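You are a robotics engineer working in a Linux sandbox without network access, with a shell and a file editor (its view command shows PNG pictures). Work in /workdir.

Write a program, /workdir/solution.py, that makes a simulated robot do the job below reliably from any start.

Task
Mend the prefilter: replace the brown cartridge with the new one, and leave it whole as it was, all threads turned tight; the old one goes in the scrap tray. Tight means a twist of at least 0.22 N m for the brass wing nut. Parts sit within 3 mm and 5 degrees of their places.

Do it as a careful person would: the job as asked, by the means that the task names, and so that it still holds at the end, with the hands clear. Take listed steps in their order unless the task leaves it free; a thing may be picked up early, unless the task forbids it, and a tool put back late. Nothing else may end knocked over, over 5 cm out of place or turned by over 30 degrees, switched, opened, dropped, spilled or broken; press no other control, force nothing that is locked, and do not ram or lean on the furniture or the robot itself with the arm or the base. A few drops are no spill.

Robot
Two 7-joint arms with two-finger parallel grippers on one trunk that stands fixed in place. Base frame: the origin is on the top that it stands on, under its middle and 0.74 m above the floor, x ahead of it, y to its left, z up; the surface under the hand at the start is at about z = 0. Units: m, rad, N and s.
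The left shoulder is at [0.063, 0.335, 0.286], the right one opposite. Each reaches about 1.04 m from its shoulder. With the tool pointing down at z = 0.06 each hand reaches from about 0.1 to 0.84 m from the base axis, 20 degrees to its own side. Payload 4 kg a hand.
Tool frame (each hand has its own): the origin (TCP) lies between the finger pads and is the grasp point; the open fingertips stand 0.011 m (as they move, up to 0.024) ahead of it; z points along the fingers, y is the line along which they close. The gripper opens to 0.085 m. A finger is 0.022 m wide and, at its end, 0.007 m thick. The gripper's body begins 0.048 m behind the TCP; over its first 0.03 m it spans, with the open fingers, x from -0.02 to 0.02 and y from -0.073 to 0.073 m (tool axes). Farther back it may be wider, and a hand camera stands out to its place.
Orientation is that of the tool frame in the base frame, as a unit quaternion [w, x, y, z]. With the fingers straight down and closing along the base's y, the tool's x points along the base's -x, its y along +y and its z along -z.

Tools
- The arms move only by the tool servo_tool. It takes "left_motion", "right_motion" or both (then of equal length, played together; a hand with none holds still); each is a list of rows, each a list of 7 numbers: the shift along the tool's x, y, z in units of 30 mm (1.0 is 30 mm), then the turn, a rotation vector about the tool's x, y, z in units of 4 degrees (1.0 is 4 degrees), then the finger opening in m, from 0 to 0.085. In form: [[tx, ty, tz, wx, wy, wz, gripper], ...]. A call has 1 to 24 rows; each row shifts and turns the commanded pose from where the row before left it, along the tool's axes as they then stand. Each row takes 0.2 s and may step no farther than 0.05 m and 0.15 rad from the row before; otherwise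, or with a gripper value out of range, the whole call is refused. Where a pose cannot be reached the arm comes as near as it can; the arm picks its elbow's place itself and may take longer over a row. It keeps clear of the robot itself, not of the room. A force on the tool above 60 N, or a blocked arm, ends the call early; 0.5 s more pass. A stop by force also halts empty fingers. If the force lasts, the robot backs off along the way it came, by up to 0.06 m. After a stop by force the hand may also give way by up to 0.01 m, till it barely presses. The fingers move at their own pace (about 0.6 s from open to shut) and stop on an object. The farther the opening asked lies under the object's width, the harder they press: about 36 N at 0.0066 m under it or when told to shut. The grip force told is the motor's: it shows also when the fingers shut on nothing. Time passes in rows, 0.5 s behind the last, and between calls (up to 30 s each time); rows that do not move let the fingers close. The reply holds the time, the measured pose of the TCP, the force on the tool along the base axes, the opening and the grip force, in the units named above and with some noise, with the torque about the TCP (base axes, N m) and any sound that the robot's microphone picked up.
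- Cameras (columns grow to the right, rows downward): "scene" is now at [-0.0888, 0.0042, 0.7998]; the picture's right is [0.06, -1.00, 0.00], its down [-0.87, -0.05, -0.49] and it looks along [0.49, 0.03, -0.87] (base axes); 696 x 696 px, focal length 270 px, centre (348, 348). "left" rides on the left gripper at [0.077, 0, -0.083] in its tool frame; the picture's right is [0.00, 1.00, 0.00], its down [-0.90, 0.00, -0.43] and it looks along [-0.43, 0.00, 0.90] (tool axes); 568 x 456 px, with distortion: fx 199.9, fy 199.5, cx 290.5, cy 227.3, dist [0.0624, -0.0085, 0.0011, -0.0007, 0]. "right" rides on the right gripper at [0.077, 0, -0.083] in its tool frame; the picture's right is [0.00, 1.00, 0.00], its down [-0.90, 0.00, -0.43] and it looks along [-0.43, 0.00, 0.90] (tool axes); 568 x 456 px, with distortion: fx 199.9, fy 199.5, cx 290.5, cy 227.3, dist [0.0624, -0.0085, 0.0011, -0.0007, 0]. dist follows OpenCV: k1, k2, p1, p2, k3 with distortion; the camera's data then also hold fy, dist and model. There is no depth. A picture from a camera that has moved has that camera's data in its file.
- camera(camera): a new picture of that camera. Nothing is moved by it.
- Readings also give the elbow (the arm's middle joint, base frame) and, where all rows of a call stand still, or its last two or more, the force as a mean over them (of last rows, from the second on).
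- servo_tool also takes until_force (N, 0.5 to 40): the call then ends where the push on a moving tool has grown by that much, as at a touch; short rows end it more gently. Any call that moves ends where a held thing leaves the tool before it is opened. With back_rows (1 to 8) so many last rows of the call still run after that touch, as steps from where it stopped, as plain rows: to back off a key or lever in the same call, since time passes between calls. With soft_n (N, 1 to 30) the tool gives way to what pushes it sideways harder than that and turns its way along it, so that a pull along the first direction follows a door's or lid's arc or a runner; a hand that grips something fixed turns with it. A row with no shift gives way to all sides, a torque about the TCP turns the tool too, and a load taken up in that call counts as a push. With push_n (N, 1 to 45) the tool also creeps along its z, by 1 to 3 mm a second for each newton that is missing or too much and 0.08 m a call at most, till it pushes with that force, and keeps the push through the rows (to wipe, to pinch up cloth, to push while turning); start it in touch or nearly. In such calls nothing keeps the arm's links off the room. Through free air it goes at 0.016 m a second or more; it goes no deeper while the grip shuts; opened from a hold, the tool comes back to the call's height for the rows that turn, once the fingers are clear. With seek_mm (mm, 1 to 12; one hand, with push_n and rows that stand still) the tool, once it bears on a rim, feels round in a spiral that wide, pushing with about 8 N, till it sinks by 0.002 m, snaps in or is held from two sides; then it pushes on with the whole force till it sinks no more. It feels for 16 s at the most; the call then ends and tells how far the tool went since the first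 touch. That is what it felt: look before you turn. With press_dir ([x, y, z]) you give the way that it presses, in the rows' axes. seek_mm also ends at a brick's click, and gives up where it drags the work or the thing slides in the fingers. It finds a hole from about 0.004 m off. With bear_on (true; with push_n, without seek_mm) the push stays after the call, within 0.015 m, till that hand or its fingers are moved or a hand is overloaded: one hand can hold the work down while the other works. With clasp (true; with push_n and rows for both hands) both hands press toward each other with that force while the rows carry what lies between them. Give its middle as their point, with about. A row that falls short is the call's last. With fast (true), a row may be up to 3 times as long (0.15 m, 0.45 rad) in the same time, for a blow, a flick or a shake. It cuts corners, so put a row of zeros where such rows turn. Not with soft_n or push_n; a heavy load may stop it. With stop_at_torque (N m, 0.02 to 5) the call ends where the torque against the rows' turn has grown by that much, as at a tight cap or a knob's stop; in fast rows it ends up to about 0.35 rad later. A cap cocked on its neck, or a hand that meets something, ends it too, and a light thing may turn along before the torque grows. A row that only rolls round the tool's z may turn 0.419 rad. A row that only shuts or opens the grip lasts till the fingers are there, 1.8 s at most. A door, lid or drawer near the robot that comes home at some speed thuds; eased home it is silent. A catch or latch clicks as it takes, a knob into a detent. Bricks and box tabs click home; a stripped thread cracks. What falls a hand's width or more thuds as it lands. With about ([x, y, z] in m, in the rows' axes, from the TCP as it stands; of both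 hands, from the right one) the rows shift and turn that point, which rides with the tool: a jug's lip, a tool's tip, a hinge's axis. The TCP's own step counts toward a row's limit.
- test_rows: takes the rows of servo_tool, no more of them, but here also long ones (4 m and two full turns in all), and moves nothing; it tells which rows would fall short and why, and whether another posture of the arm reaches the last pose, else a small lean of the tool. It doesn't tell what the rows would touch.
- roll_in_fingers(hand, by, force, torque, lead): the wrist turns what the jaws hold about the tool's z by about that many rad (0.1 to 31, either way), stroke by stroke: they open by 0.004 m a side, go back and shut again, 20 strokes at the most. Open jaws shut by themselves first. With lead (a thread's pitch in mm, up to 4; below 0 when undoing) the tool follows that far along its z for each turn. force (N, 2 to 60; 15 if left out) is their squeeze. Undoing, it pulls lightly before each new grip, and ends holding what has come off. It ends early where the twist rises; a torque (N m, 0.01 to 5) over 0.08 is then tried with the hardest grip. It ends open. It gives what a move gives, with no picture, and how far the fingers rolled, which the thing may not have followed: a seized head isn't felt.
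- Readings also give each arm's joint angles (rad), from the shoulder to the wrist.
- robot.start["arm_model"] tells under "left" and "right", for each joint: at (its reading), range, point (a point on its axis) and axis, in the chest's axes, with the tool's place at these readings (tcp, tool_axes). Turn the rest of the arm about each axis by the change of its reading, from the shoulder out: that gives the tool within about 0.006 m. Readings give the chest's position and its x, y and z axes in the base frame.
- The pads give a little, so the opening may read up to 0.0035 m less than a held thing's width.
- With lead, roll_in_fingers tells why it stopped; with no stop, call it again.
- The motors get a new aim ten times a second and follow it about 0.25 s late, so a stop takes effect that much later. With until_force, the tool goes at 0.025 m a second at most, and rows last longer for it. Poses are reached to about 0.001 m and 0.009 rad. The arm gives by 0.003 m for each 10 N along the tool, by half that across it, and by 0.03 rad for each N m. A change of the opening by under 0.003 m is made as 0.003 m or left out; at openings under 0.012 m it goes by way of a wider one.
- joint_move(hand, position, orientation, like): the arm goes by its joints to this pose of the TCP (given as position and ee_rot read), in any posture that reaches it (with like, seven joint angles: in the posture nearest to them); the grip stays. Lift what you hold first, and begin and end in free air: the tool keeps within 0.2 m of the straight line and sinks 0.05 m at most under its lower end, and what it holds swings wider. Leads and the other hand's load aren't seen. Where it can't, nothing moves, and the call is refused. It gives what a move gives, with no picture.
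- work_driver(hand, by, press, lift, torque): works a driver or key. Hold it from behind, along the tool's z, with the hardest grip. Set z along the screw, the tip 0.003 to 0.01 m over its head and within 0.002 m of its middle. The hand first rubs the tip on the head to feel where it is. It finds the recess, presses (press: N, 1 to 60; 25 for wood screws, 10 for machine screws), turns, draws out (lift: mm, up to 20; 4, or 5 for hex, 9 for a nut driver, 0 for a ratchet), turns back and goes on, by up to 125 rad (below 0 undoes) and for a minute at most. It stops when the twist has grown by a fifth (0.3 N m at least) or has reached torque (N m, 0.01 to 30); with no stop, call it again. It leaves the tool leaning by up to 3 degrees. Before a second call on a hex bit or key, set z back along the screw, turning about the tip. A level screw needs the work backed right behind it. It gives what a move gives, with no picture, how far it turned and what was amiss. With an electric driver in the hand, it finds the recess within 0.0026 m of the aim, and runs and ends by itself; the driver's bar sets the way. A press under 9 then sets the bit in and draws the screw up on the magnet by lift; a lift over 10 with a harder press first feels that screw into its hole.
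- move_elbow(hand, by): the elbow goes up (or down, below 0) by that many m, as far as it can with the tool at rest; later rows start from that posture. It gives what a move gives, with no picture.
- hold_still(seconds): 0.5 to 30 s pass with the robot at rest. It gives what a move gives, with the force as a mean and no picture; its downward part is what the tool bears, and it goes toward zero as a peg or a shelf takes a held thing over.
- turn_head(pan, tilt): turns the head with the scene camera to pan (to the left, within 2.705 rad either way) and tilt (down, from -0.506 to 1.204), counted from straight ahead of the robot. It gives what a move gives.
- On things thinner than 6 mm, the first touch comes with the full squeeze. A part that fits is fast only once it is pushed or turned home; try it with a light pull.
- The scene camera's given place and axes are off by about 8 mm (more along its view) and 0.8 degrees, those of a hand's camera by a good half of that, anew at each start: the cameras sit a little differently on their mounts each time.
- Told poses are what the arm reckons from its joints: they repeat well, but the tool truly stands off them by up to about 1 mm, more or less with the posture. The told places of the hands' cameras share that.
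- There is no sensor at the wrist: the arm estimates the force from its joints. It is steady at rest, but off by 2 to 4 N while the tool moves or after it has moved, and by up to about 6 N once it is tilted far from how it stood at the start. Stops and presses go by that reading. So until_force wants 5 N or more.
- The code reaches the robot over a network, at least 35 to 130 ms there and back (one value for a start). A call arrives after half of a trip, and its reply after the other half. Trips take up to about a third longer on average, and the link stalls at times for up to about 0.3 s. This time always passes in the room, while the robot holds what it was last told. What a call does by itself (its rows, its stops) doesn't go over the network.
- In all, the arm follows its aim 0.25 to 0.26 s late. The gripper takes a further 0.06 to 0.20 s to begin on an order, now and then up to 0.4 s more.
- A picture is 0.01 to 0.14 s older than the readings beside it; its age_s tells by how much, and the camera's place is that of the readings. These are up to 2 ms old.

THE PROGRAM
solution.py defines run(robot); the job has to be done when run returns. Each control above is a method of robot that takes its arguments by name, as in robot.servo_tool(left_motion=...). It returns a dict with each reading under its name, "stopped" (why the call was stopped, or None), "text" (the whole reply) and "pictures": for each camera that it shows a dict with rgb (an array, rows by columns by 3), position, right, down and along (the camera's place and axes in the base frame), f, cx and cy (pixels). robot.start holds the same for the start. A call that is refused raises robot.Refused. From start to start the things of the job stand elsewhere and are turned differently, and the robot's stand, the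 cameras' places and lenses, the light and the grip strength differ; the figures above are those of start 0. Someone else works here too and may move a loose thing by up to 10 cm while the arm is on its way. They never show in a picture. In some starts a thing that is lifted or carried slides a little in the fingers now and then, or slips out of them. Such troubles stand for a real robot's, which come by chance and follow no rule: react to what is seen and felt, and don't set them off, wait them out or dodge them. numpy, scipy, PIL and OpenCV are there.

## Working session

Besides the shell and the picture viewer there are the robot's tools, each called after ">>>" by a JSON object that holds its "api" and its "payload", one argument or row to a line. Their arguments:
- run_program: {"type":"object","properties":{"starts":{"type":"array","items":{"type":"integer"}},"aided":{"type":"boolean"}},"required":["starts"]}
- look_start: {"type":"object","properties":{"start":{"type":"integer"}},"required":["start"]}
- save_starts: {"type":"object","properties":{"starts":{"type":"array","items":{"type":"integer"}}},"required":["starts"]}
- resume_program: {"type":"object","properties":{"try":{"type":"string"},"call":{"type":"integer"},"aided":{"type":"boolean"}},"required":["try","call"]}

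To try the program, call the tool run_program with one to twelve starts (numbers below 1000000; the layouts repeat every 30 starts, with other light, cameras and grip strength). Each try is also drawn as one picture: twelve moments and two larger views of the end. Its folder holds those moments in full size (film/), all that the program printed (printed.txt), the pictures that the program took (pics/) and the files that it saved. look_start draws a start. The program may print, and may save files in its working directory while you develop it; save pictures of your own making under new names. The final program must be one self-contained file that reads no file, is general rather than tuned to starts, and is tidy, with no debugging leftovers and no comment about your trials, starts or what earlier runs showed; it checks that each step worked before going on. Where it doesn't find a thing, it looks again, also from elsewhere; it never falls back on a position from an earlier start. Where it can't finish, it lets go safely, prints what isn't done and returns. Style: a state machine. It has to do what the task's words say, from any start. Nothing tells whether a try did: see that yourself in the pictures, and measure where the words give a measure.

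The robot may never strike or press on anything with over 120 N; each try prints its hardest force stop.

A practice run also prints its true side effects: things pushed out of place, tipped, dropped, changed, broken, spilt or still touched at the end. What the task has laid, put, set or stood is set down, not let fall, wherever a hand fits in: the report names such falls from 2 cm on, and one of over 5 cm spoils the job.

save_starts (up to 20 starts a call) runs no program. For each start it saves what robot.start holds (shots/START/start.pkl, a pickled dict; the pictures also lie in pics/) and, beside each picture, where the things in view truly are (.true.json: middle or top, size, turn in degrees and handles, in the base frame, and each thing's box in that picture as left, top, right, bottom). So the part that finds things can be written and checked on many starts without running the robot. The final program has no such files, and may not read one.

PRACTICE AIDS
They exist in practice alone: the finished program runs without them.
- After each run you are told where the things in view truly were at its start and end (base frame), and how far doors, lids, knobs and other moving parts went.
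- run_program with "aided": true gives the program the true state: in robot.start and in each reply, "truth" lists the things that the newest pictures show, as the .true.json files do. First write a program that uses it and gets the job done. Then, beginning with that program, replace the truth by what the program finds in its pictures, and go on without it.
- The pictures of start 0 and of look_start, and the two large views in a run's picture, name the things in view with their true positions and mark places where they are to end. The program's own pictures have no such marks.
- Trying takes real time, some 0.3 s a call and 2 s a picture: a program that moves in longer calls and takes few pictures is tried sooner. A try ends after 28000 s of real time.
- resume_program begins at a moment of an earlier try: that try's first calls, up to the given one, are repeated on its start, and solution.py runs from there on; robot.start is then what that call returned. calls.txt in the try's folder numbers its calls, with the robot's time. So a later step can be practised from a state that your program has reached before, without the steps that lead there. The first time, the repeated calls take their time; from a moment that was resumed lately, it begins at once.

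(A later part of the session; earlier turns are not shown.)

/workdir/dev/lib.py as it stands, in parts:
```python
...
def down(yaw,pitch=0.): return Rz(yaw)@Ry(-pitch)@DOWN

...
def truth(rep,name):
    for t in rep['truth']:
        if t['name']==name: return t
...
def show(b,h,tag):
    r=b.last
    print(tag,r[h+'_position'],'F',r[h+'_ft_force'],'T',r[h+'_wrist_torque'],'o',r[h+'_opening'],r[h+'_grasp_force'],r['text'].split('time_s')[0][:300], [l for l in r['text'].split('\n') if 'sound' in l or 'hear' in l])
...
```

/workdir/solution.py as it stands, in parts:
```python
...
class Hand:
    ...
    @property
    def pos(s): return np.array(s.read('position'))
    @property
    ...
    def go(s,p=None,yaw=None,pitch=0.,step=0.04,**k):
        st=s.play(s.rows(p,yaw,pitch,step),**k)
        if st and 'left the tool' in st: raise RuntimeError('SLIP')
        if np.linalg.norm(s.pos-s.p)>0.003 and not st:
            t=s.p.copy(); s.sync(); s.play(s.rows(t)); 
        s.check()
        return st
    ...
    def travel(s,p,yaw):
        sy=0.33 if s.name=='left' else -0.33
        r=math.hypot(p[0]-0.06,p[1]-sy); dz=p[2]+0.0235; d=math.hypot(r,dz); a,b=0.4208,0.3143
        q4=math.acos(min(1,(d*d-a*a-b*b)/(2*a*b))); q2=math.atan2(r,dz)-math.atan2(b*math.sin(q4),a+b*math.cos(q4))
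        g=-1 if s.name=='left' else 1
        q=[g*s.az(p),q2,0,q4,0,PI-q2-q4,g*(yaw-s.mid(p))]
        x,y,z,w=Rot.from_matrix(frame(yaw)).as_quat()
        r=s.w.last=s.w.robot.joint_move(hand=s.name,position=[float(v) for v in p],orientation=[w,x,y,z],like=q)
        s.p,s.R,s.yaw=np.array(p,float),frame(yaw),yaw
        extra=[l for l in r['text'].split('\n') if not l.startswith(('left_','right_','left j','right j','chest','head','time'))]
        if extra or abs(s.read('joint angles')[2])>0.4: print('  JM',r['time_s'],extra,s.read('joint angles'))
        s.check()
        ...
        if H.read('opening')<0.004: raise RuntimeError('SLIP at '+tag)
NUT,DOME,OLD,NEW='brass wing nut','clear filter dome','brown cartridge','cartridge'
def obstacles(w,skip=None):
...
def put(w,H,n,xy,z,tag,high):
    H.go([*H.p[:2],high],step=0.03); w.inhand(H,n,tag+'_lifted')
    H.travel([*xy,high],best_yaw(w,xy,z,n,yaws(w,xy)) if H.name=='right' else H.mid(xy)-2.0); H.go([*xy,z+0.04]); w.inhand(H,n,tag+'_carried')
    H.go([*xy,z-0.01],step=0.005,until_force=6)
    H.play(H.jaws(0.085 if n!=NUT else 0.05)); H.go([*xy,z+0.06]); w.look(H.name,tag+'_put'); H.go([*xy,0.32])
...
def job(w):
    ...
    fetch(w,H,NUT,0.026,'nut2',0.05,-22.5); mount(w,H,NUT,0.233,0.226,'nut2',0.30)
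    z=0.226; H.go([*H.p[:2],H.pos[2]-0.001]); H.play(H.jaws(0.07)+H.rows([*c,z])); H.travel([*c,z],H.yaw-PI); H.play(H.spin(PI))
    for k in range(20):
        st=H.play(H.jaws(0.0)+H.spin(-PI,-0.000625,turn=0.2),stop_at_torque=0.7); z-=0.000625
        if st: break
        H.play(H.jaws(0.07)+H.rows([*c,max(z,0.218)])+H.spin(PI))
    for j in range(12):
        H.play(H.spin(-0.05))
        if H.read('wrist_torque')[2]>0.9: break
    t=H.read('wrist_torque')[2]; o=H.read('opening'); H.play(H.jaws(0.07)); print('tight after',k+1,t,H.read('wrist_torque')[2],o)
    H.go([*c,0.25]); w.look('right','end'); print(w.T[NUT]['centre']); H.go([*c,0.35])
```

View /workdir/dev/m1.png

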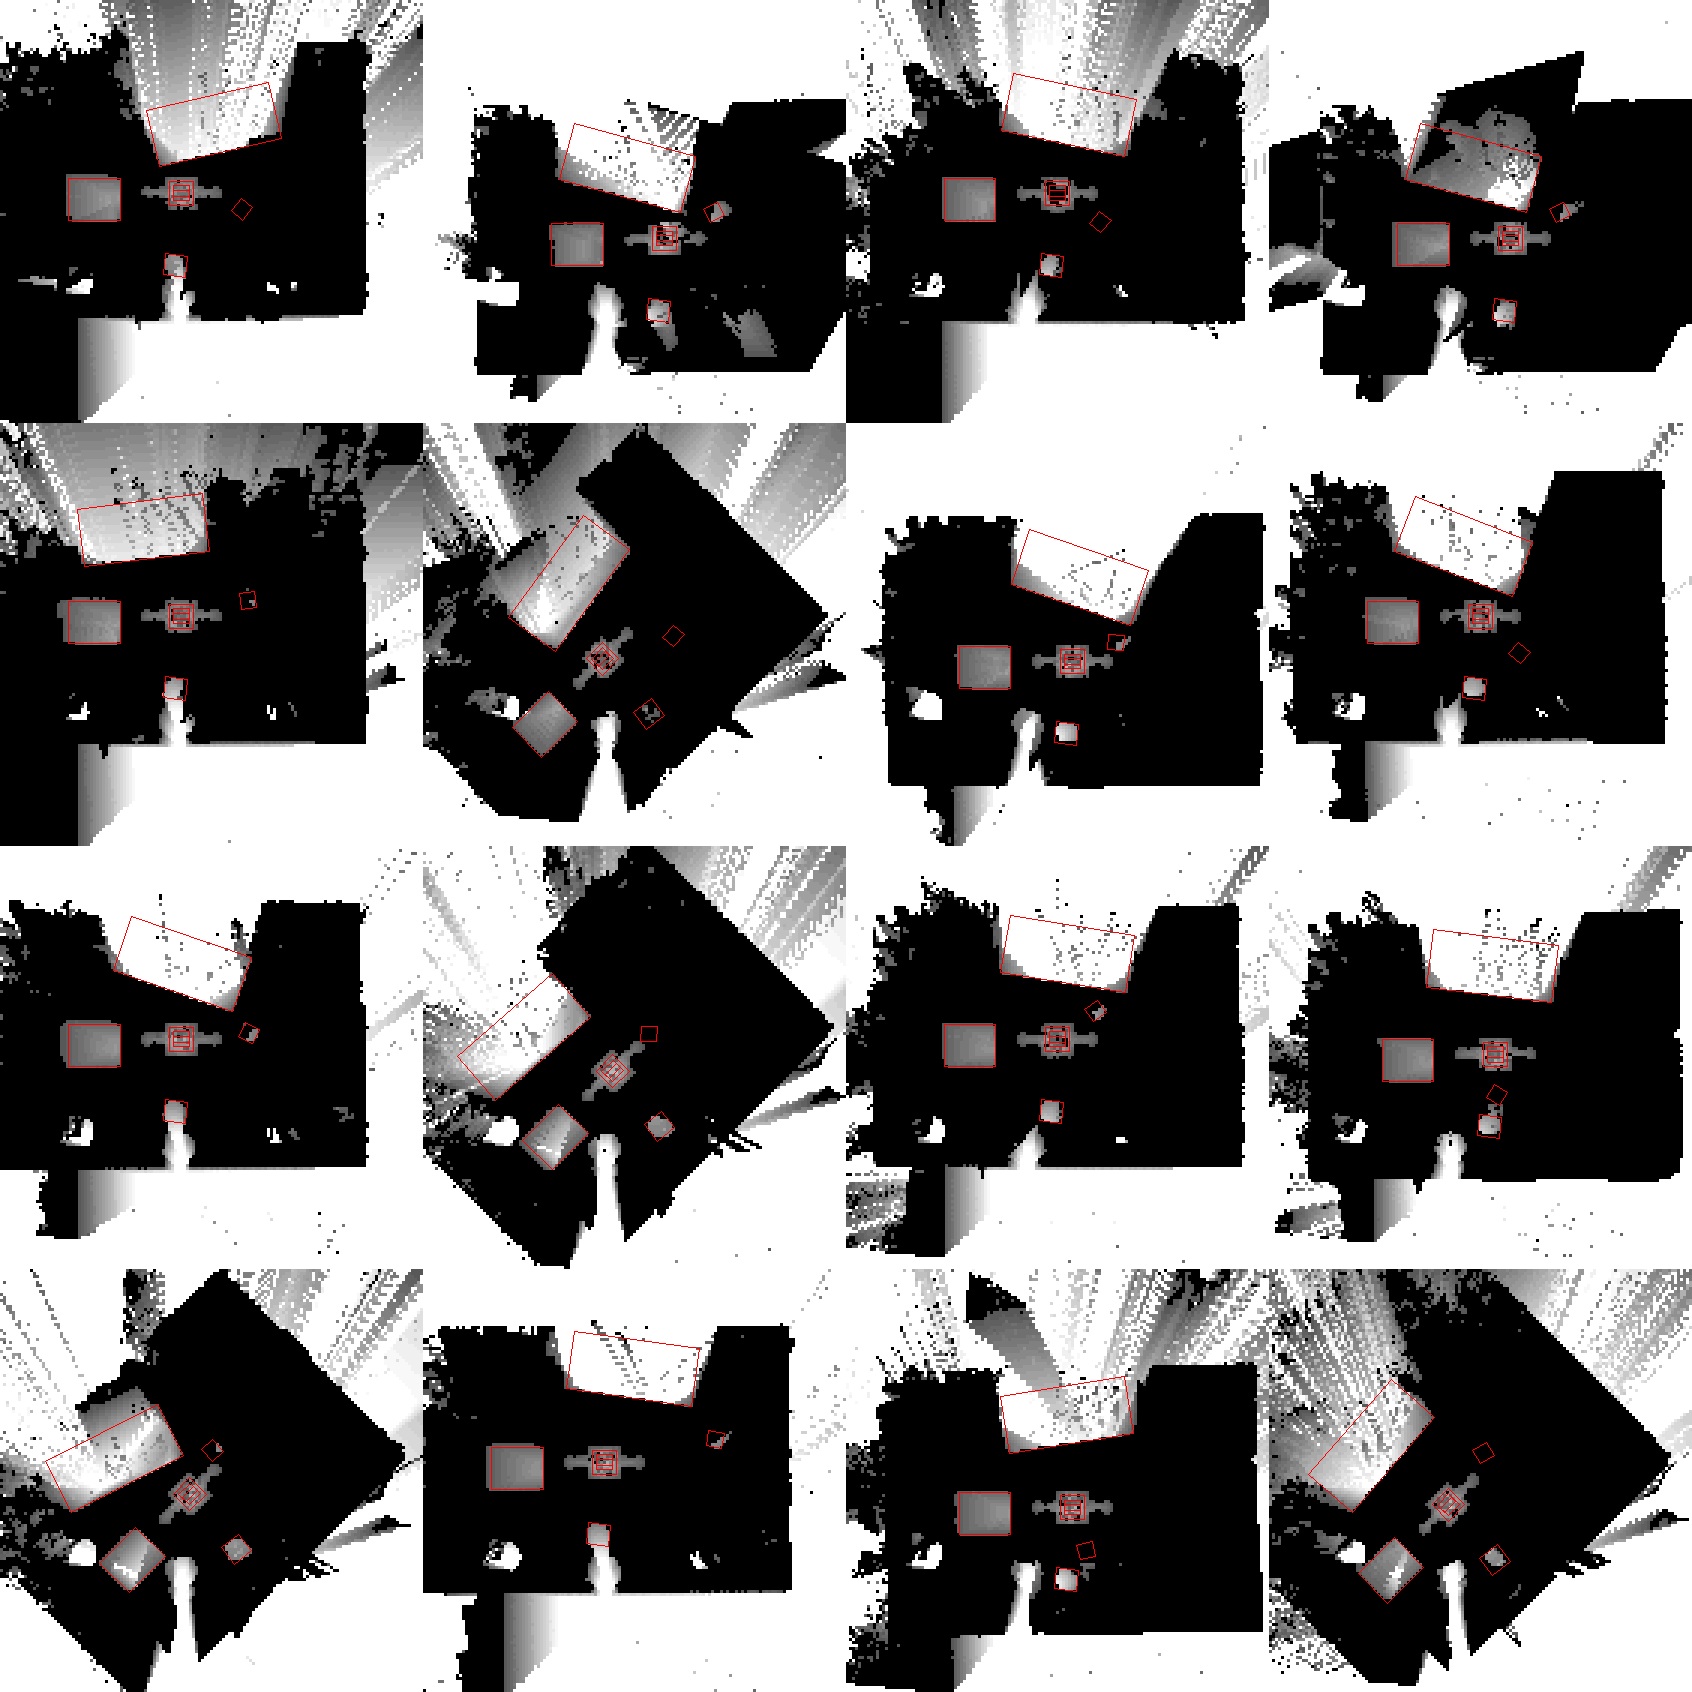

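```bash
cd /workdir; grep -h "stopped" runs/0{08,09,10,11}_start0/printed.txt | sed 's/[0-9.]\+/N/g' | cut -c1-200 | sort | uniq -c | sort -rn | head; python - <<'E'
import pickle,glob,numpy as np
for f in sorted(glob.glob('/workdir/runs/016_*/log.pkl'))[:5]:
    l=pickle.load(open(f,'rb')); d={e['tag']:e for e in l}
    print(f[-20:],[(t,d[t]['read'][d[t]['cam']+'_ft_force'][2]) for t in ('dome_on','dome_lifted','dome_carried','dome_put','new_high','new_lifted','nut_lifted') if t in d])
E
```

```text
      1 stopped in row N (right hand): the torque grew by the amount asked; the commanded pose is now the measured one
      1 STOP stopped in row N (right hand): the torque grew by the amount asked; the co
/016_start10/log.pkl [('dome_on', 0.9), ('dome_lifted', -1.4), ('dome_carried', 0.1), ('dome_put', -0.8), ('new_high', 0.4), ('new_lifted', 0.0), ('nut_lifted', 0.5)]
/016_start11/log.pkl [('dome_on', -0.8), ('dome_lifted', -2.6), ('dome_carried', -1.2), ('dome_put', -1.4), ('new_high', -1.1), ('new_lifted', -2.3), ('nut_lifted', -1.6)]
/016_start12/log.pkl [('dome_on', -0.3), ('dome_lifted', -1.6), ('dome_carried', -2.4), ('dome_put', -1.7), ('new_high', -0.4), ('new_lifted', -2.5), ('nut_lifted', -1.2)]
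/016_start13/log.pkl [('dome_on', -1.4), ('dome_lifted', -4.6), ('dome_carried', -4.2), ('dome_put', -2.4), ('new_high', -0.6), ('new_lifted', -4.7), ('nut_lifted', -3.4)]
/016_start14/log.pkl [('dome_on', 0.3), ('dome_lifted', -2.5), ('dome_carried', -0.6), ('dome_put', -1.4), ('new_high', -0.1), ('new_lifted', -1.1), ('nut_lifted', -1.4)]
```

```bash
cd /workdir; cat > dev/main.py <<'E'
"""Change the cartridge of a well-water prefilter.

The filter is a stack on a threaded rod: cartridge, clear dome, wing nut. A state
machine (Job) takes the stack apart, scraps the old cartridge and builds it up
again. Everything is found in pictures; every descent is guarded by force. A part
that has moved or fallen is looked for, stood up if need be, and taken again.

Units are m, rad, N and N m; places are in the base frame.
"""
import math
from dataclasses import dataclass, replace

import cv2
import numpy as np
from scipy import optimize
from scipy.spatial import cKDTree
from scipy.spatial.transform import Rotation

PI = math.pi
UP = np.array([0.0, 0.0, 1.0])


# ---------------------------------------------------------------- geometry

def at(xy, z):
    return np.array([xy[0], xy[1], z], float)


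def heading(angle):
    return np.array([math.cos(angle), math.sin(angle)])


def apart(a, b):
    """Level distance between points, or arrays of points."""
    return np.linalg.norm(np.asarray(a)[..., :2] - np.asarray(b)[..., :2], axis=-1)


def wrap(angle):
    return (angle + PI) % (2 * PI) - PI


def circle(count):
    return np.arange(count) * 2 * PI / count


def attitude(yaw, tilt):
    """Axes that are tipped about y, then turned about the vertical."""
    (c, s), (ct, st) = heading(yaw), heading(tilt)
    return np.array([[c * ct, -s, c * st], [s * ct, c, s * st], [-st, 0.0, ct]])


def tool_axes(yaw, lean=0.0):
    """Fingers down, camera on the side away from yaw; a lean above 0 lowers the camera."""
    return attitude(yaw, PI - lean)


def offsets(reach, cell):
    steps = np.arange(-round(reach / cell), round(reach / cell) + 1) * cell
    return np.meshgrid(steps, steps, indexing="ij")


def level_grid(centre, z, reach, cell):
    x, y = offsets(reach, cell)
    return np.stack([centre[0] + x, centre[1] + y, np.full_like(x, z)], -1)


def column(xy, radius, height):
    """Points on an upright cylinder that stands on the table."""
    ring = [xy[:2] + r * heading(a) for a in circle(12) for r in (radius / 2, radius)]
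    return np.array([at(p, z) for p in ring for z in np.arange(height, 0, -0.015)])


# ---------------------------------------------------------------- what things look like

def box(x0, x1, y0, y1):
    """A strip from x0 to x1, from y0 to y1 off the x axis on both sides."""
    return lambda x, y: (x0 <= x) & (x <= x1) & (y0 <= abs(y)) & (abs(y) <= y1)


def boxes(x0, x1, y0, y1):
    """The same strip together with its mirror image."""
    return lambda x, y: box(x0, x1, y0, y1)(abs(x), y)


def band(inner, outer):
    return lambda x, y: (inner <= np.hypot(x, y)) & (np.hypot(x, y) <= outer)


@dataclass(frozen=True)
class Pattern:
    """A thing from above: patches (colour, wanted or not, shape) on a level plane."""
    z: float
    size: float
    period: float
    patches: tuple


FILTER = Pattern(0.03, 0.13, PI, (
    ("red", True, box(0.08, 0.12, 0, 0.009)),
    ("red", True, box(-0.12, -0.08, 0, 0.009)),
    ("red", False, boxes(0.08, 0.12, 0.025, 0.04)),
    ("blue", True, boxes(0, 0.04, 0, 0.04))))
TRAY = Pattern(0.02, 0.11, PI, (
    ("green", True, boxes(0, 0.068, 0, 0.083)),
    ("wood", False, boxes(0, 0.068, 0, 0.083))))
NUT_AFAR = Pattern(0.012, 0.04, PI, (
    ("brass", True, boxes(0, 0.006, 0, 0.022)),
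    ("brass", False, boxes(0.015, 0.025, 0, 0.025)),
    ("white", False, band(0.028, 0.04))))
NUT_WINGS = Pattern(0.014, 0.03, PI, (
    ("brass", True, band(0.005, 0.009)),
    ("brass", True, boxes(0, 0.003, 0.011, 0.025)),
    ("brass", False, boxes(0.006, 0.012, 0.011, 0.025))))
NUT_LYING = Pattern(0.011, 0.035, 2 * PI, (
    ("brass", True, box(-0.0115, 0.002, 0, 0.009)),
    ("brass", True, box(0.001, 0.0115, 0.016, 0.026)),
    ("brass", False, box(0.005, 0.014, 0, 0.008)),
    ("brass", False, box(-0.016, -0.007, 0.018, 0.028))))
DOME_STANDING = Pattern(0.147, 0.04, 0, (
    ("blue", True, band(0.007, 0.016)),
    ("blue", False, band(0.023, 0.036)),
    ("white", False, band(0.045, 0.05))))
DOME_LYING = Pattern(0.04, 0.1, 2 * PI, (
    ("blue", True, box(0.053, 0.072, 0, 0.017)),
    ("blue", False, box(0.075, 0.085, 0, 0.02)),
    ("blue", False, box(-0.07, 0.045, 0, 0.035)),
    ("glass", True, box(-0.07, 0.045, 0, 0.037)),
    ("glass", False, box(-0.07, 0.045, 0.042, 0.052))))


def standing_cartridge(colour):
    return Pattern(0.11, 0.04, 0, (
        (colour, True, band(0.013, 0.024)),
        ("white", False, band(0, 0.007)),
        (colour, False, band(0.03, 0.04))))


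def lying_cartridge(colour):
    return Pattern(0.026, 0.08, PI, (
        (colour, True, boxes(0, 0.053, 0, 0.022)),
        (colour, False, boxes(0, 0.053, 0.029, 0.04)),
        (colour, False, boxes(0.06, 0.07, 0, 0.022))))


# ---------------------------------------------------------------- the parts

STANDING, LYING, INVERTED = 0.0, PI / 2, PI


@dataclass(frozen=True)
class Part:
    """Heights count from the part's foot."""
    name: str
    colour: str
    height: float
    radius: float
    face: float        # height of the flat face round the bore
    bore: float        # radius of the bore
    rim: float         # radius within which that face is even
    width: float       # between the fingers
    grip: float        # height of the TCP when it is held from above
    seat: float        # height of the foot over the table when it is put on the rod
    looks: tuple       # (tilt, pattern) for each way in which it can rest
    lifting: tuple     # grips from above when it lies: (along, z, turn, width)
    righting: tuple    # the leaning grip that stands it up: (along, z, lean, width)

    @property
    def carry(self):
        return max(SAFE_HEIGHT, self.grip + ROD_TOP + 0.017)


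def cartridge(name, colour):
    return Part(name, colour, height=0.11, radius=0.026, face=0.11, bore=0.01, rim=0.02,
                width=0.052, grip=0.111, seat=0.053,
                looks=((STANDING, standing_cartridge(colour)), (LYING, lying_cartridge(colour))),
                lifting=((0.0, 0.031, 0.0, 0.052),), righting=(0.04, 0.028, PI / 4, 0.052))


OLD = cartridge("brown cartridge", "brown")
NEW = cartridge("new cartridge", "white")
DOME = Part("dome", "blue", height=0.147, radius=0.0385, face=0.147, bore=0.005, rim=0.012,
            width=0.035, grip=0.151, seat=0.045,
            looks=((STANDING, DOME_STANDING), (LYING, DOME_LYING)),
            lifting=((0.066, 0.048, 0.0, 0.035),), righting=(0.0775, 0.045, PI / 4, 0.035))
NUT = Part("wing nut", "brass", height=0.023, radius=0.0088, face=0.014, bore=0.0043, rim=0.008,
           width=0.0176, grip=0.026, seat=0.2, looks=((STANDING, NUT_AFAR),),
           lifting=((0.007, 0.023, 0.0, 0.052), (-0.004, 0.026, PI / 2, 0.015)),
           righting=(0.017, 0.023, math.radians(55), 0.052))

ROD_TOP = 0.207
NUT_HOME = 0.192       # the nut's foot when it is screwed down
NUT_SPAN = 0.052
FLATS = PI / 8         # the hub's flats lie this far off the wings
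HALF_PITCH = 0.000625
TIGHT = 0.9            # twist to reach; the reading wanders by a third of it
TRAY_FLOOR = 0.004
TRAY_INSIDE = np.array([0.067, 0.082])

WORKSPACE = np.array([0.3, -0.1])
SAFE_HEIGHT = 0.32     # the empty hand passes over everything
HOVER = 0.045
OPEN = 0.085
CAMERA_OFFSET = 0.077
ROOMY = 0.04           # a wider gap than this is no better


@dataclass(frozen=True)
class Pose:
    """Where a loose part rests. Its z runs from foot to top, the nut's wings along its y."""
    xy: np.ndarray
    yaw: float = 0.0
    tilt: float = STANDING
    floor: float = 0.0

    def middle(self, part):
        return at(self.xy, self.floor + (part.radius if self.tilt == LYING else part.height / 2))

    def footprint(self, part):
        """Columns (xy, radius, height) that cover the part."""
        top = 2 * self.middle(part)[2]
        if part is NUT:
            return [(self.xy, NUT_SPAN / 2, top)]
        ends = np.linspace(-1, 1, 5) * (part.height / 2 - part.radius / 2) * math.sin(self.tilt)
        return [(self.xy + along * heading(self.yaw), part.radius, top) for along in ends]


@dataclass(frozen=True)
class Grip:
    place: np.ndarray
    axes: np.ndarray
    width: float
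    result: float      # the tilt in which the part can be set down with this grip
    cost: float = 0.0

    @property
    def opening(self):
        return min(OPEN, self.width + 0.03)

    @property
    def straight(self):
        return self.result == STANDING and self.axes[2, 2] < -0.999


def upright_grips(part, pose):
    if part is NUT:
        yaws = [pose.yaw + side * PI / 2 + flat for side in (-1, 1) for flat in (-FLATS, FLATS)]
    else:
        yaws = circle(24)
    grips = []
    for lean in (0.0, -0.3, 0.3, -0.55, 0.55):
        z = pose.floor + part.grip - (0.006 if lean and part.colour != "brass" and part is not DOME else 0.0)
        cost = 0.025 + 0.01 * abs(lean) if lean else 0.0
        grips += [Grip(at(pose.xy, z), tool_axes(yaw, lean), part.width, pose.tilt, cost) for yaw in yaws]
    return grips


def lifting_grips(part, pose):
    return [Grip(at(pose.xy + along * heading(pose.yaw), pose.floor + z),
                 tool_axes(pose.yaw + turn + flip), width, LYING, 0.03)
            for along, z, turn, width in part.lifting for flip in (0.0, PI)]


def righting_grip(part, pose):
    """From the top end, leaning, so that the part stands once the wrist has rolled over."""
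    along, z, lean, width = part.righting
    place = at(pose.xy + along * heading(pose.yaw), pose.floor + z)
    return Grip(place, tool_axes(pose.yaw, -lean), width, STANDING)


# ---------------------------------------------------------------- pictures

def ramp(value, zero, one):
    return np.clip((value - zero) / (one - zero), 0.0, 1.0)


def smear(image, kernel):
    return cv2.filter2D(image, -1, kernel.astype(np.float32), borderType=cv2.BORDER_REPLICATE)


class View:
    """A picture with its camera. Colours are judged against the wood of the table."""

    def __init__(self, camera, picture, correction, wood):
        self.told_place = np.array(picture["position"], float)
        self.told_axes = np.array([picture[key] for key in ("right", "down", "along")], float).T
        self.focal = np.array([picture["f"], picture.get("fy", picture["f"])])
        self.centre = np.array([picture["cx"], picture["cy"]])
        self.lens = np.array(picture.get("dist", np.zeros(5)), float)
        self.correct(correction)

        level = np.log(cv2.GaussianBlur(np.asarray(picture["rgb"], np.float32), (0, 0), 0.7) + 4)
        red, green, blue = np.moveaxis(level, -1, 0)
        tone = np.dstack([green, red - green, green - blue])
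        self.clear = np.ones_like(green)
        if camera != "scene":
            self.clear[int(0.55 * len(green)):] = 0  # the fingers show below this row
        self.wood = self.wood_tone(tone, wood)

        light, warm, yellow = np.moveaxis(tone - self.wood, -1, 0)
        cool, gold = -(warm + yellow), yellow - warm
        self.maps = {
            "light": light,
            "gold": gold,
            "wood": ramp(np.hypot(warm, yellow), 0.12, 0.08) * ramp(light, 0.65, 0.5),
            "red": ramp(warm - abs(yellow), 0.12, 0.27),
            "green": ramp(-warm, 0.3, 0.45),
            "blue": ramp(cool, 0.26, 0.38) * ramp(yellow, -0.1, -0.17),
            "glass": ramp(cool, 0.05, 0.18) * ramp(light, 0.7, 0.5),
            "white": ramp(light + 2 * np.minimum(cool, 0.2), 0.45, 0.8)
                     * ramp(cool, 0.02, 0.1) * ramp(cool, 0.48, 0.38),
            "brass": ramp(gold, 0.1, 0.3) * ramp(warm, -0.3, -0.2),
            "brown": ramp(np.minimum(warm, yellow), 0.06, 0.15) * ramp(gold, 0.25, 0.12),
        }

    def correct(self, correction):
        """Shift and turn the camera on its mount."""
        self.place = self.told_place + self.told_axes @ correction[:3]
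        self.axes = self.told_axes @ Rotation.from_rotvec(correction[3:]).as_matrix()

    def wood_tone(self, tone, guess):
        """The commonest tone near the guess, on the plane of the table."""
        table = level_grid(WORKSPACE, 0.0, 0.32, 0.006)
        samples = self.sample(tone, table)[self.sample(self.clear, table) > 0.99]
        if guess is None:
            by_warmth = samples[samples[:, 1].argsort()]
            guess = np.median(by_warmth[len(samples) // 2: len(samples) * 4 // 5], 0)
        for _ in range(3):
            alike = np.linalg.norm((samples - guess)[:, 1:], axis=1) < 0.06
            if alike.sum() > 100:
                guess = np.median(samples[alike], 0)
        return guess

    def project(self, points):
        x, y, z = np.moveaxis((points - self.place) @ self.axes, -1, 0)
        x, y = (np.clip(v / np.maximum(z, 1e-6), -3, 3) for v in (x, y))
        k1, k2, p1, p2, k3 = self.lens
        r = np.minimum(x * x + y * y, 5.0)
        gain = 1 + r * (k1 + r * (k2 + r * k3))
        bent = [x * gain + 2 * p1 * x * y + p2 * (r + 2 * x * x),
                y * gain + 2 * p2 * x * y + p1 * (r + 2 * y * y)]
        return np.stack(bent, -1) * self.focal + self.centre

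    def sample(self, image, grid):
        pixels = self.project(grid).astype(np.float32)
        return cv2.remap(image, pixels[..., 0], pixels[..., 1], cv2.INTER_LINEAR)

    def slope(self, point):
        """Level shift for each m of height along the line of sight to a point."""
        return (point - self.place)[:2] / (point - self.place)[2]


def share(views, colour, grid):
    """For each point, the share of the views that see it in that colour."""
    seen = sum(view.sample(view.clear, grid) for view in views)
    found = sum(view.sample(view.maps[colour] * view.clear, grid) for view in views)
    return found / np.maximum(seen, min(2, len(views)))


def search(views, pattern, centre, reach, cell, count=1, turns=24):
    """The best fits (score from 0 to 1, xy, yaw) of a pattern within reach of a centre."""
    grid = level_grid(centre, pattern.z, reach + pattern.size, cell)
    maps = {colour: share(views, colour, grid) for colour, _, _ in pattern.patches}
    x, y = offsets(pattern.size, cell)
    yaws = np.arange(max(1, round(turns * pattern.period / PI))) * PI / turns
    scores = np.ones((len(yaws), *grid.shape[:2]), np.float32)
    for score, yaw in zip(scores, yaws):
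        c, s = heading(yaw)
        for colour, wanted, shape in pattern.patches:
            inside = shape(c * x + s * y, c * y - s * x)
            found = smear(maps[colour], inside / max(inside.sum(), 1))
            score *= found if wanted else 1 - found
    top = scores.max(0) * (apart(grid, centre) <= reach)
    fits = []
    for _ in range(count):
        i, j = np.unravel_index(top.argmax(), top.shape)
        fits.append((top[i, j], grid[i, j, :2], yaws[scores[:, i, j].argmax()]))
        top = top * (apart(grid, grid[i, j]) > 0.05)
    return fits


def find_bore(view, part, near, reach, shade="light"):
    """The middle of a part's bore, at the height of near; None if it isn't clearly seen.

    The bore is darker than the face round it; with the rod in the nut it is less golden.
    """
    cell = max(part.bore / 20, reach / 150)
    radius = np.hypot(*offsets(part.rim, cell))
    disc = (radius <= part.rim) / np.sum(radius <= part.rim)
    step = np.clip((radius - part.bore) / (0.25 * part.bore), -1, 1)
    step -= np.sum(step * disc)
    step /= math.sqrt(np.sum(step ** 2 * disc))
    face = disc * (radius > 1.2 * part.bore)

    grid = level_grid(near, near[2], reach + part.rim, cell)
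    patch = view.sample(view.maps[shade], grid)
    spread = smear(patch ** 2, disc) - smear(patch, disc) ** 2
    match = smear(patch, step * disc) / np.sqrt(spread + 0.03 ** 2)
    match *= smear(view.sample(view.maps[part.colour], grid), face / face.sum()) > 0.25
    match *= apart(grid, near) <= reach
    best = np.unravel_index(match.argmax(), match.shape)
    return grid[best] if match[best] > 0.7 else None


def fit_mount(views, marks):
    """From several sightings of one mark: the camera's error, the mark's xy, the misfit in pixels."""
    pixels = [view.project(mark) for view, mark in zip(views, marks)]
    likely = np.array([0.004] * 3 + [0.007] * 3)

    def misfit(guess):
        for view in views:
            view.correct(guess[:6])
        mark = at(guess[6:], marks[0][2])
        errors = [view.project(mark) - pixel for view, pixel in zip(views, pixels)]
        return np.concatenate([*errors, 0.4 * guess[:6] / likely])

    start = np.concatenate([np.zeros(6), np.median(marks, 0)[:2]])
    fit = optimize.least_squares(misfit, start, x_scale=0.005, loss="soft_l1", f_scale=0.8).x
    return fit[:6], fit[6:], np.mean(abs(misfit(fit)[:-6]))


def carve(views):
    """Points that may be solid: the views see no table through them."""
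    ground = level_grid(WORKSPACE, 0.0, 0.7, 0.01)
    solid = np.ones(ground.shape[:2], bool)
    levels = np.arange(0.0, 0.4, 0.02)
    top = np.full(solid.shape, -1.0)
    for z in levels:
        grid = ground + z * UP
        seen = sum(view.sample(view.clear, grid) for view in views)
        through = 0.0
        for view in views:
            low = view.maps["wood"] + view.maps["green"] * (z > 0.03)
            through = through + view.sample(cv2.erode(low * view.clear, np.ones((3, 3))), grid)
        # Shaded feet take on the table's colour, so low levels need no footing.
        solid = (solid | (z < 0.09)) & (through < np.clip(0.25 * seen, 0.6, 1.5))
        top[solid] = z
    return np.concatenate([ground[top >= z] + z * UP for z in levels])


# ---------------------------------------------------------------- the arms

class Trouble(Exception):
    """A step did not work out."""


class Slipped(Trouble):
    """The held part has left the fingers."""


class Arm:
    """One arm. Keeps the commanded pose, since servo rows are steps from it."""

    def __init__(self, robot, name, home):
        self.robot, self.name, self.home = robot, name, np.array(home)
        self.side = 1 if name == "right" else -1
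        model = robot.start["arm_model"][name]
        joints = np.array(model["point"])
        self.shoulder = np.array(robot.start["chest position"]) + at(joints[0], joints[1][2])
        self.links = [np.linalg.norm(b - a) for a, b in (
            (joints[1], joints[3]), (joints[3], joints[5]), (joints[5], np.array(model["tcp"])))]
        self.low, self.high = np.array(model["range"]).T
        self.reply = robot.start
        self.opening = OPEN
        self.load = None  # width of what the fingers carry
        self.adopt_pose()

    def read(self, key):
        return np.array(self.reply[f"{self.name}_{key}"])

    def adopt_pose(self):
        w, x, y, z = self.read("ee_rot")
        self.place, self.axes = self.read("position"), Rotation.from_quat([x, y, z, w]).as_matrix()

    def posture(self, place, axes):
        """Joint angles for a pose with the elbow up; None if they are too near their ends."""
        upper, fore, hand = self.links
        x, y, z = place - hand * axes[:, 2] - self.shoulder
        bend = (x * x + y * y + z * z - upper ** 2 - fore ** 2) / (2 * upper * fore)
        if abs(bend) > 0.95:
            return None
        swing, elbow = math.atan2(y, x), math.acos(bend)
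        lift = math.atan2(math.hypot(x, y), z) - math.atan2(fore * math.sin(elbow), upper + fore * bend)
        wrist = attitude(swing, lift + elbow).T @ axes
        twist, roll = math.atan2(wrist[1, 2], wrist[0, 2]), math.atan2(-wrist[2, 1], wrist[2, 0])
        flex = math.acos(np.clip(wrist[2, 2], -1, 1))
        angles = np.array([self.side * swing, lift, 0, elbow, -self.side * twist, flex, -self.side * roll])
        spare = np.minimum(angles - self.low, self.high - angles)
        return angles if np.all(spare > [0.5, 0.1, 0, 0.07, 0.3, 0.07, 0.3]) and flex > 0.25 else None

    def hand_spheres(self, place, axes, opening):
        """Centres and radii of spheres that cover fingers, gripper, wrist and camera."""
        spheres = np.array(
            [[0, side * y, z, r] for side in (-1, 1) for y, z, r in (
                (opening / 2 + 0.004, 0.005, 0.01), (opening / 2 + 0.012, -0.02, 0.014),
                (opening / 4 + 0.033, -0.055, 0.02))]
            + [[0, 0, z, 0.045] for z in (-0.1, -0.16, -0.22, -0.28)]
            + [[0.08, 0, -0.092, 0.025], [0.06, -0.025, -0.16, 0.03], [0.06, 0.025, -0.16, 0.03]])
        return place + spheres[:, :3] @ axes.T, spheres[:, 3]

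    def merit(self, obstacles, place, axes, opening, over=SAFE_HEIGHT):
        """How good a pose is to come down to: the gap round the hand, less a little for wrist travel."""
        angles = self.posture(place, axes)
        if angles is None or self.posture(at(place, max(over, place[2])), axes) is None:
            return -math.inf
        centres, radii = self.hand_spheres(place, axes, opening)
        if np.min(centres[:, 2] - radii) < 0.002:
            return -math.inf
        gap = np.min(obstacles.query(centres, distance_upper_bound=0.1)[0] - radii)
        return min(gap, ROOMY) - 0.001 * abs(angles[6] - self.read("joint angles")[6])

    def rows_to(self, place, axes=None, pace=0.03):
        turn = np.zeros(3) if axes is None else Rotation.from_matrix(self.axes.T @ axes).as_rotvec()
        shift = place - self.place
        count = math.ceil(max(np.linalg.norm(shift) / pace, np.linalg.norm(turn) / 0.14, 1))
        return self.rows(shift, turn, count)

    def rows_round(self, angle, rise=0.0, pace=0.4):
        """Turn about the vertical, anticlockwise from above, with the fingers down."""
        return self.rows(rise * UP, -angle * UP, math.ceil(abs(angle) / pace))

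    def rows_grip(self, opening):
        self.opening = opening
        return self.rows(np.zeros(3), np.zeros(3), 1)

    def rows(self, shift, turn, count):
        rows, step = [], Rotation.from_rotvec(turn / count).as_matrix()
        for _ in range(count):
            row = [*(self.axes.T @ shift / count / 0.03), *(turn / count / math.radians(4)), self.opening]
            rows.append([float(value) for value in row])
            self.axes = self.axes @ step
        self.place = self.place + shift
        return rows

    def note(self, reply, guarded=False):
        """Take in a reply; tell whether a guard stopped the call."""
        self.reply = reply
        stopped = reply["stopped"]
        if stopped:
            self.adopt_pose()
        if self.load and ("left the tool" in (stopped or "") or self.read("opening") < self.load - 0.008):
            self.load = None
            raise Slipped("the part slipped out of the fingers")
        if stopped and not guarded:
            raise Trouble(f"the {self.name} arm was stopped: {stopped}")
        return bool(stopped)

    def play(self, rows, **guard):
        for first in range(0, len(rows), 24):
            motion = {f"{self.name}_motion": rows[first:first + 24]}
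            if self.note(self.robot.servo_tool(**motion, **guard), bool(guard)):
                return True
        return False

    def fingers(self, opening):
        self.load = None
        self.play(self.rows_grip(opening))

    def move(self, place, axes=None, within=0.002):
        """A straight move through free air, corrected by the measured place."""
        for _ in range(4):
            self.play(self.rows_to(place, axes))
            if np.linalg.norm(self.read("position") - place) <= within:
                return
            self.place = self.read("position")
        raise Trouble(f"the {self.name} hand fell short of its aim")

    def feel_down(self, z, force):
        """Go straight down to z; tell whether something was touched on the way."""
        return self.play(self.rows_to(at(self.place, z), pace=force / 1500), until_force=force)

    def lower(self, z):
        """Go down to z where nothing should be in the way."""
        aim = at(self.place, z)
        if self.feel_down(z, 14) or np.linalg.norm(self.read("position") - aim) > 0.004:
            raise Trouble(f"the {self.name} hand was held up on its way down")

    def rise(self, z):
        if self.place[2] < z - 0.002:
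            self.move(at(self.place, z))

    def go(self, place, axes, over=SAFE_HEIGHT):
        """Up to the height over, across by the joints, and down to the pose."""
        above = at(place, max(over, place[2]))
        angles = self.posture(above, axes)
        if angles is None:
            raise Trouble(f"the place is out of the {self.name} arm's reach")
        self.rise(over)
        x, y, z, w = Rotation.from_matrix(axes).as_quat().tolist()
        self.note(self.robot.joint_move(hand=self.name, position=above.tolist(),
                                        orientation=[w, x, y, z], like=angles.tolist()))
        self.place, self.axes = above, axes
        if np.linalg.norm(self.read("position") - above) > 0.004:
            self.adopt_pose()
            raise Trouble(f"the {self.name} hand fell short of its aim")
        if place[2] < above[2]:
            self.lower(place[2])

    def go_home(self):
        if np.linalg.norm(self.place - self.home) > 0.01:
            self.go(self.home, tool_axes(PI))


# ---------------------------------------------------------------- the job

TABLE, SCRAP, ROD = "on the table", "in the scrap tray", "on the filter"
TAKE_APART = [(NUT, TABLE), (DOME, TABLE)]
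BUILD_UP = [(NEW, ROD), (DOME, ROD), (NUT, ROD)]
MOST_SETBACKS = 15
MOST_STATES = 250


@dataclass(frozen=True)
class Hold:
    """A part in the fingers, with the tool's pose in the part's own frame."""
    arm: Arm
    grip: Grip
    offset: np.ndarray
    axes: np.ndarray

    def tool_pose(self, part, pose):
        frame = attitude(pose.yaw, pose.tilt)
        return pose.middle(part) + frame @ self.offset, frame @ self.axes


class Job:
    """The state machine. Each state does one thing, checks it and returns the next state."""

    def __init__(self, robot):
        self.robot = robot
        self.right = Arm(robot, "right", (0.30, -0.47, 0.45))
        self.left = Arm(robot, "left", (0.28, 0.27, 0.45))
        self.arms = (self.right, self.left)
        self.corrections = {camera: np.zeros(6) for camera in ("scene", "left", "right")}
        self.wood = dict.fromkeys(self.corrections)
        self.views = []         # pictures since anything last fell
        self.clutter = None     # points that the hands keep away from
        self.axis = None        # xy of the rod
        self.pipes = None       # yaw of the filter's pipes
        self.tray = None
        self.on_rod = {OLD, DOME, NUT}
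        self.poses = {}         # loose parts whose pose is known
        self.hints = {}         # where to look first for the others
        self.hold = None
        self.steps = [(NEW, TABLE), *TAKE_APART, (OLD, SCRAP), *BUILD_UP, (OLD, SCRAP)]
        self.thread = None      # half turns that it took to undo the nut
        self.half_turns = 0
        self.setbacks = 0

    def run(self):
        state = self.decide
        for _ in range(MOST_STATES):
            try:
                state = state()
            except (Trouble, self.robot.Refused) as trouble:
                print(f"{state.__name__}: {trouble}")
                self.setbacks += 1
                state = self.take_stock if isinstance(trouble, Slipped) else self.back_off
            if state is None:
                print("Done: the new cartridge is in, the nut is tight, the old cartridge is in the tray.")
                return
            if self.setbacks > MOST_SETBACKS:
                break
        self.give_up()

    @property
    def part(self):
        return self.steps[0][0]

    @property
    def goal(self):
        return self.steps[0][1]

    # -------- states

    def decide(self):
        """Choose what the first open step needs next."""
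        if self.axis is None:
            return self.survey
        if not self.steps:
            return self.withdraw
        part, goal = self.steps[0]
        if self.hold:
            if goal == SCRAP and self.tray_spots(self.hold):
                return self.scrap
            return self.mount if goal == ROD and self.fit_to_mount(self.hold) else self.park
        if part in self.on_rod:
            if part is NUT:
                return self.tighten if goal == ROD else self.unscrew
            return self.tick_off if goal == ROD else self.take_off
        if part not in self.poses:
            return self.find
        pose = self.poses[part]
        reached = self.in_tray(pose.xy, part.radius) if goal == SCRAP else goal == TABLE and pose.tilt == STANDING
        return self.tick_off if reached else self.pick

    def tick_off(self):
        part, goal = self.steps.pop(0)
        print(f"The {part.name} is {goal}.")
        return self.decide

    def survey(self):
        """Find the tray and the filter."""
        for wide in (False, True):
            views = self.overview(wide)
            score, xy, yaw = search(views, TRAY, WORKSPACE, 0.6, 0.005)[0]
            if score < 0.4:
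                continue
            self.tray = Pose(xy, yaw)
            for score, xy, yaw in search(views, FILTER, WORKSPACE, 0.35, 0.004, count=3):
                if score > 0.05 and self.calibrate(xy):
                    self.pipes = yaw
                    self.clutter = carve(self.views)
                    return self.decide
        raise Trouble("the filter or the tray was not found")

    def find(self):
        """Look for the part where it was last, then all over the table."""
        part = self.part
        for xy in self.guesses(part):
            pose = self.examine(part, xy)
            if pose:
                self.poses[part] = pose
                self.clutter = carve(self.views)
                return self.decide
        self.setbacks += MOST_SETBACKS // 3
        raise Trouble(f"the {part.name} was not found")

    def unscrew(self):
        """Undo the nut by half turns; a light pull after each tells when it is free."""
        arm = self.right
        z = NUT_HOME + NUT.grip
        self.straddle_nut(z, -FLATS)
        for _ in range(30):
            before = arm.read("position")[2]
            arm.play(arm.rows_grip(0.0) + arm.rows_round(PI, HALF_PITCH)
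                     + arm.rows_to(arm.place + 0.004 * UP) + arm.rows_grip(0.0))
            self.check_width(arm, NUT.width)
            self.half_turns += 1
            z += HALF_PITCH
            if arm.read("position")[2] - before > 0.003:
                break
            arm.play(arm.rows_grip(0.07) + arm.rows_to(at(self.axis, z)) + arm.rows_round(-PI))
        else:
            raise Trouble("the nut does not come off")
        self.thread = self.thread or self.half_turns
        grip = Grip(at((0, 0), NUT.grip), tool_axes(PI / 2 - FLATS), NUT.width, STANDING)
        self.take(arm, grip, Pose(np.zeros(2)))
        arm.play(arm.rows_round(-PI))  # turning back brings the elbow up again
        return self.decide

    def take_off(self):
        """Lift the dome or a cartridge off the rod."""
        part = self.part
        pose = Pose(self.axis, floor=part.seat)
        grips = [grip for grip in upright_grips(part, pose) if grip.straight]
        arm, grip = self.choose_grip(grips, pose, self.obstacles([(self.axis, 0.06, 0.0)]))
        self.engage(arm, grip.opening).go(grip.place, grip.axes)
        arm.fingers(0.0)
        self.take(arm, grip, pose)
        return self.decide

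    def pick(self):
        """Take a loose part in the way that suits its pose and the room round it."""
        part = self.part
        pose = self.poses.pop(part)
        self.hints[part] = pose.xy
        options = [(grip, way) for way in self.readings(part, pose) for grip in self.grips(part, way)]
        arm, grip = self.choose_grip([grip for grip, _ in options], pose, self.obstacles(pose.footprint(part)))
        pose = next(way for option, way in options if option is grip)
        self.engage(arm, OPEN).go(grip.place + HOVER * UP, grip.axes)
        if grip.straight and arm is self.right:
            centred = self.centre_over(arm, part, pose)
            if centred is None:
                print(f"The {part.name} is not where it was.")
                return self.find
            grip = replace(grip, place=at(centred.xy, grip.place[2]))
            pose = centred
        arm.fingers(grip.opening)
        if arm.feel_down(grip.place[2], 10) and arm.place[2] > grip.place[2] + 0.008:
            raise Trouble(f"the fingers did not get down beside the {part.name}")
        arm.fingers(0.0)
        self.take(arm, grip, pose)
        return self.decide

    def park(self):
        """Set the held part down on a free stretch of the table."""
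        part, hold = self.part, self.hold
        obstacles = self.obstacles()
        tilt = hold.grip.result
        size = max(radius + apart(xy, (0, 0)) for xy, radius, _ in Pose(np.zeros(2), 0, tilt).footprint(part))
        spots = level_grid(self.axis, 0.0, 0.44, 0.02).reshape(-1, 3)
        room = np.minimum(obstacles.query(spots)[0] - size, 0.08) - 0.1 * apart(spots, self.axis)
        for arm in {hold.arm, self.right}:
            room -= abs(apart(spots, arm.shoulder) - 0.44) > 0.16

        def merit(pose):
            after = self.right.merit(obstacles, *self.next_grip(part, pose), OPEN)
            return min(after, self.put_merit(obstacles, hold, pose))

        options = [(room[i], Pose(spots[i, :2], yaw, tilt)) for i in np.argsort(-room)[:40] for yaw in circle(16)]
        worth, pose = max(((gap + merit(pose), pose) for gap, pose in options), key=lambda option: option[0])
        if worth == -math.inf:
            raise Trouble(f"there is no free place for the {part.name}")
        return self.set_down(pose)

    def scrap(self):
        """Put the old cartridge in the tray, after a fresh look at where the tray is."""
        hold = self.hold
        for _ in range(3):
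            obstacles = self.obstacles([(self.tray.xy, 0.12, 0.0)])
            spots = self.tray_spots(hold)
            if not spots:
                return self.decide
            pose = max(spots, key=lambda spot: self.put_merit(obstacles, hold, spot))
            place, axes = hold.tool_pose(OLD, pose)
            hold.arm.go(at(place, OLD.carry), axes, OLD.carry)
            self.locate_tray([self.look(hold.arm.name), self.look("scene")])
            if apart(self.tray.xy, pose.xy) < 0.02:
                return self.set_down(pose)
        raise Trouble("the tray keeps moving")

    def mount(self):
        """Thread the held part on the rod, down to its seat."""
        part, hold, arm = self.part, self.hold, self.right
        obstacles = self.obstacles([(self.axis, 0.06, 0.0)])
        poses = [Pose(self.axis, yaw, floor=part.seat) for yaw in circle(24)]
        pose = max(poses, key=lambda option: self.put_merit(obstacles, hold, option))
        place, axes = hold.tool_pose(part, pose)
        arm.go(at(place, part.grip + ROD_TOP + 0.012), axes, part.carry)
        arm.move(arm.place, within=0.0007)
        for attempt in range(4):
            if arm.feel_down(place[2] - 0.012, 7) and abs(arm.place[2] - place[2]) < 0.0045:
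                self.release(OPEN if part is not NUT else 0.05)
                self.on_rod.add(part)
                self.half_turns = 0
                return self.decide
            if attempt == 3 or arm.read("position")[2] < place[2] - 0.0045:
                break
            arm.play(arm.rows_grip(0.0) * 2, push_n=8, seek_mm=5)
            arm.adopt_pose()
            arm.move(arm.place + 0.002 * UP)
        raise Trouble(f"the {part.name} did not come down on its seat")

    def tighten(self):
        """Run the nut down by half turns till it bears, then draw it tight."""
        arm = self.right
        z = NUT_HOME + NUT.grip + 0.001
        self.straddle_nut(z, FLATS)
        bears = False
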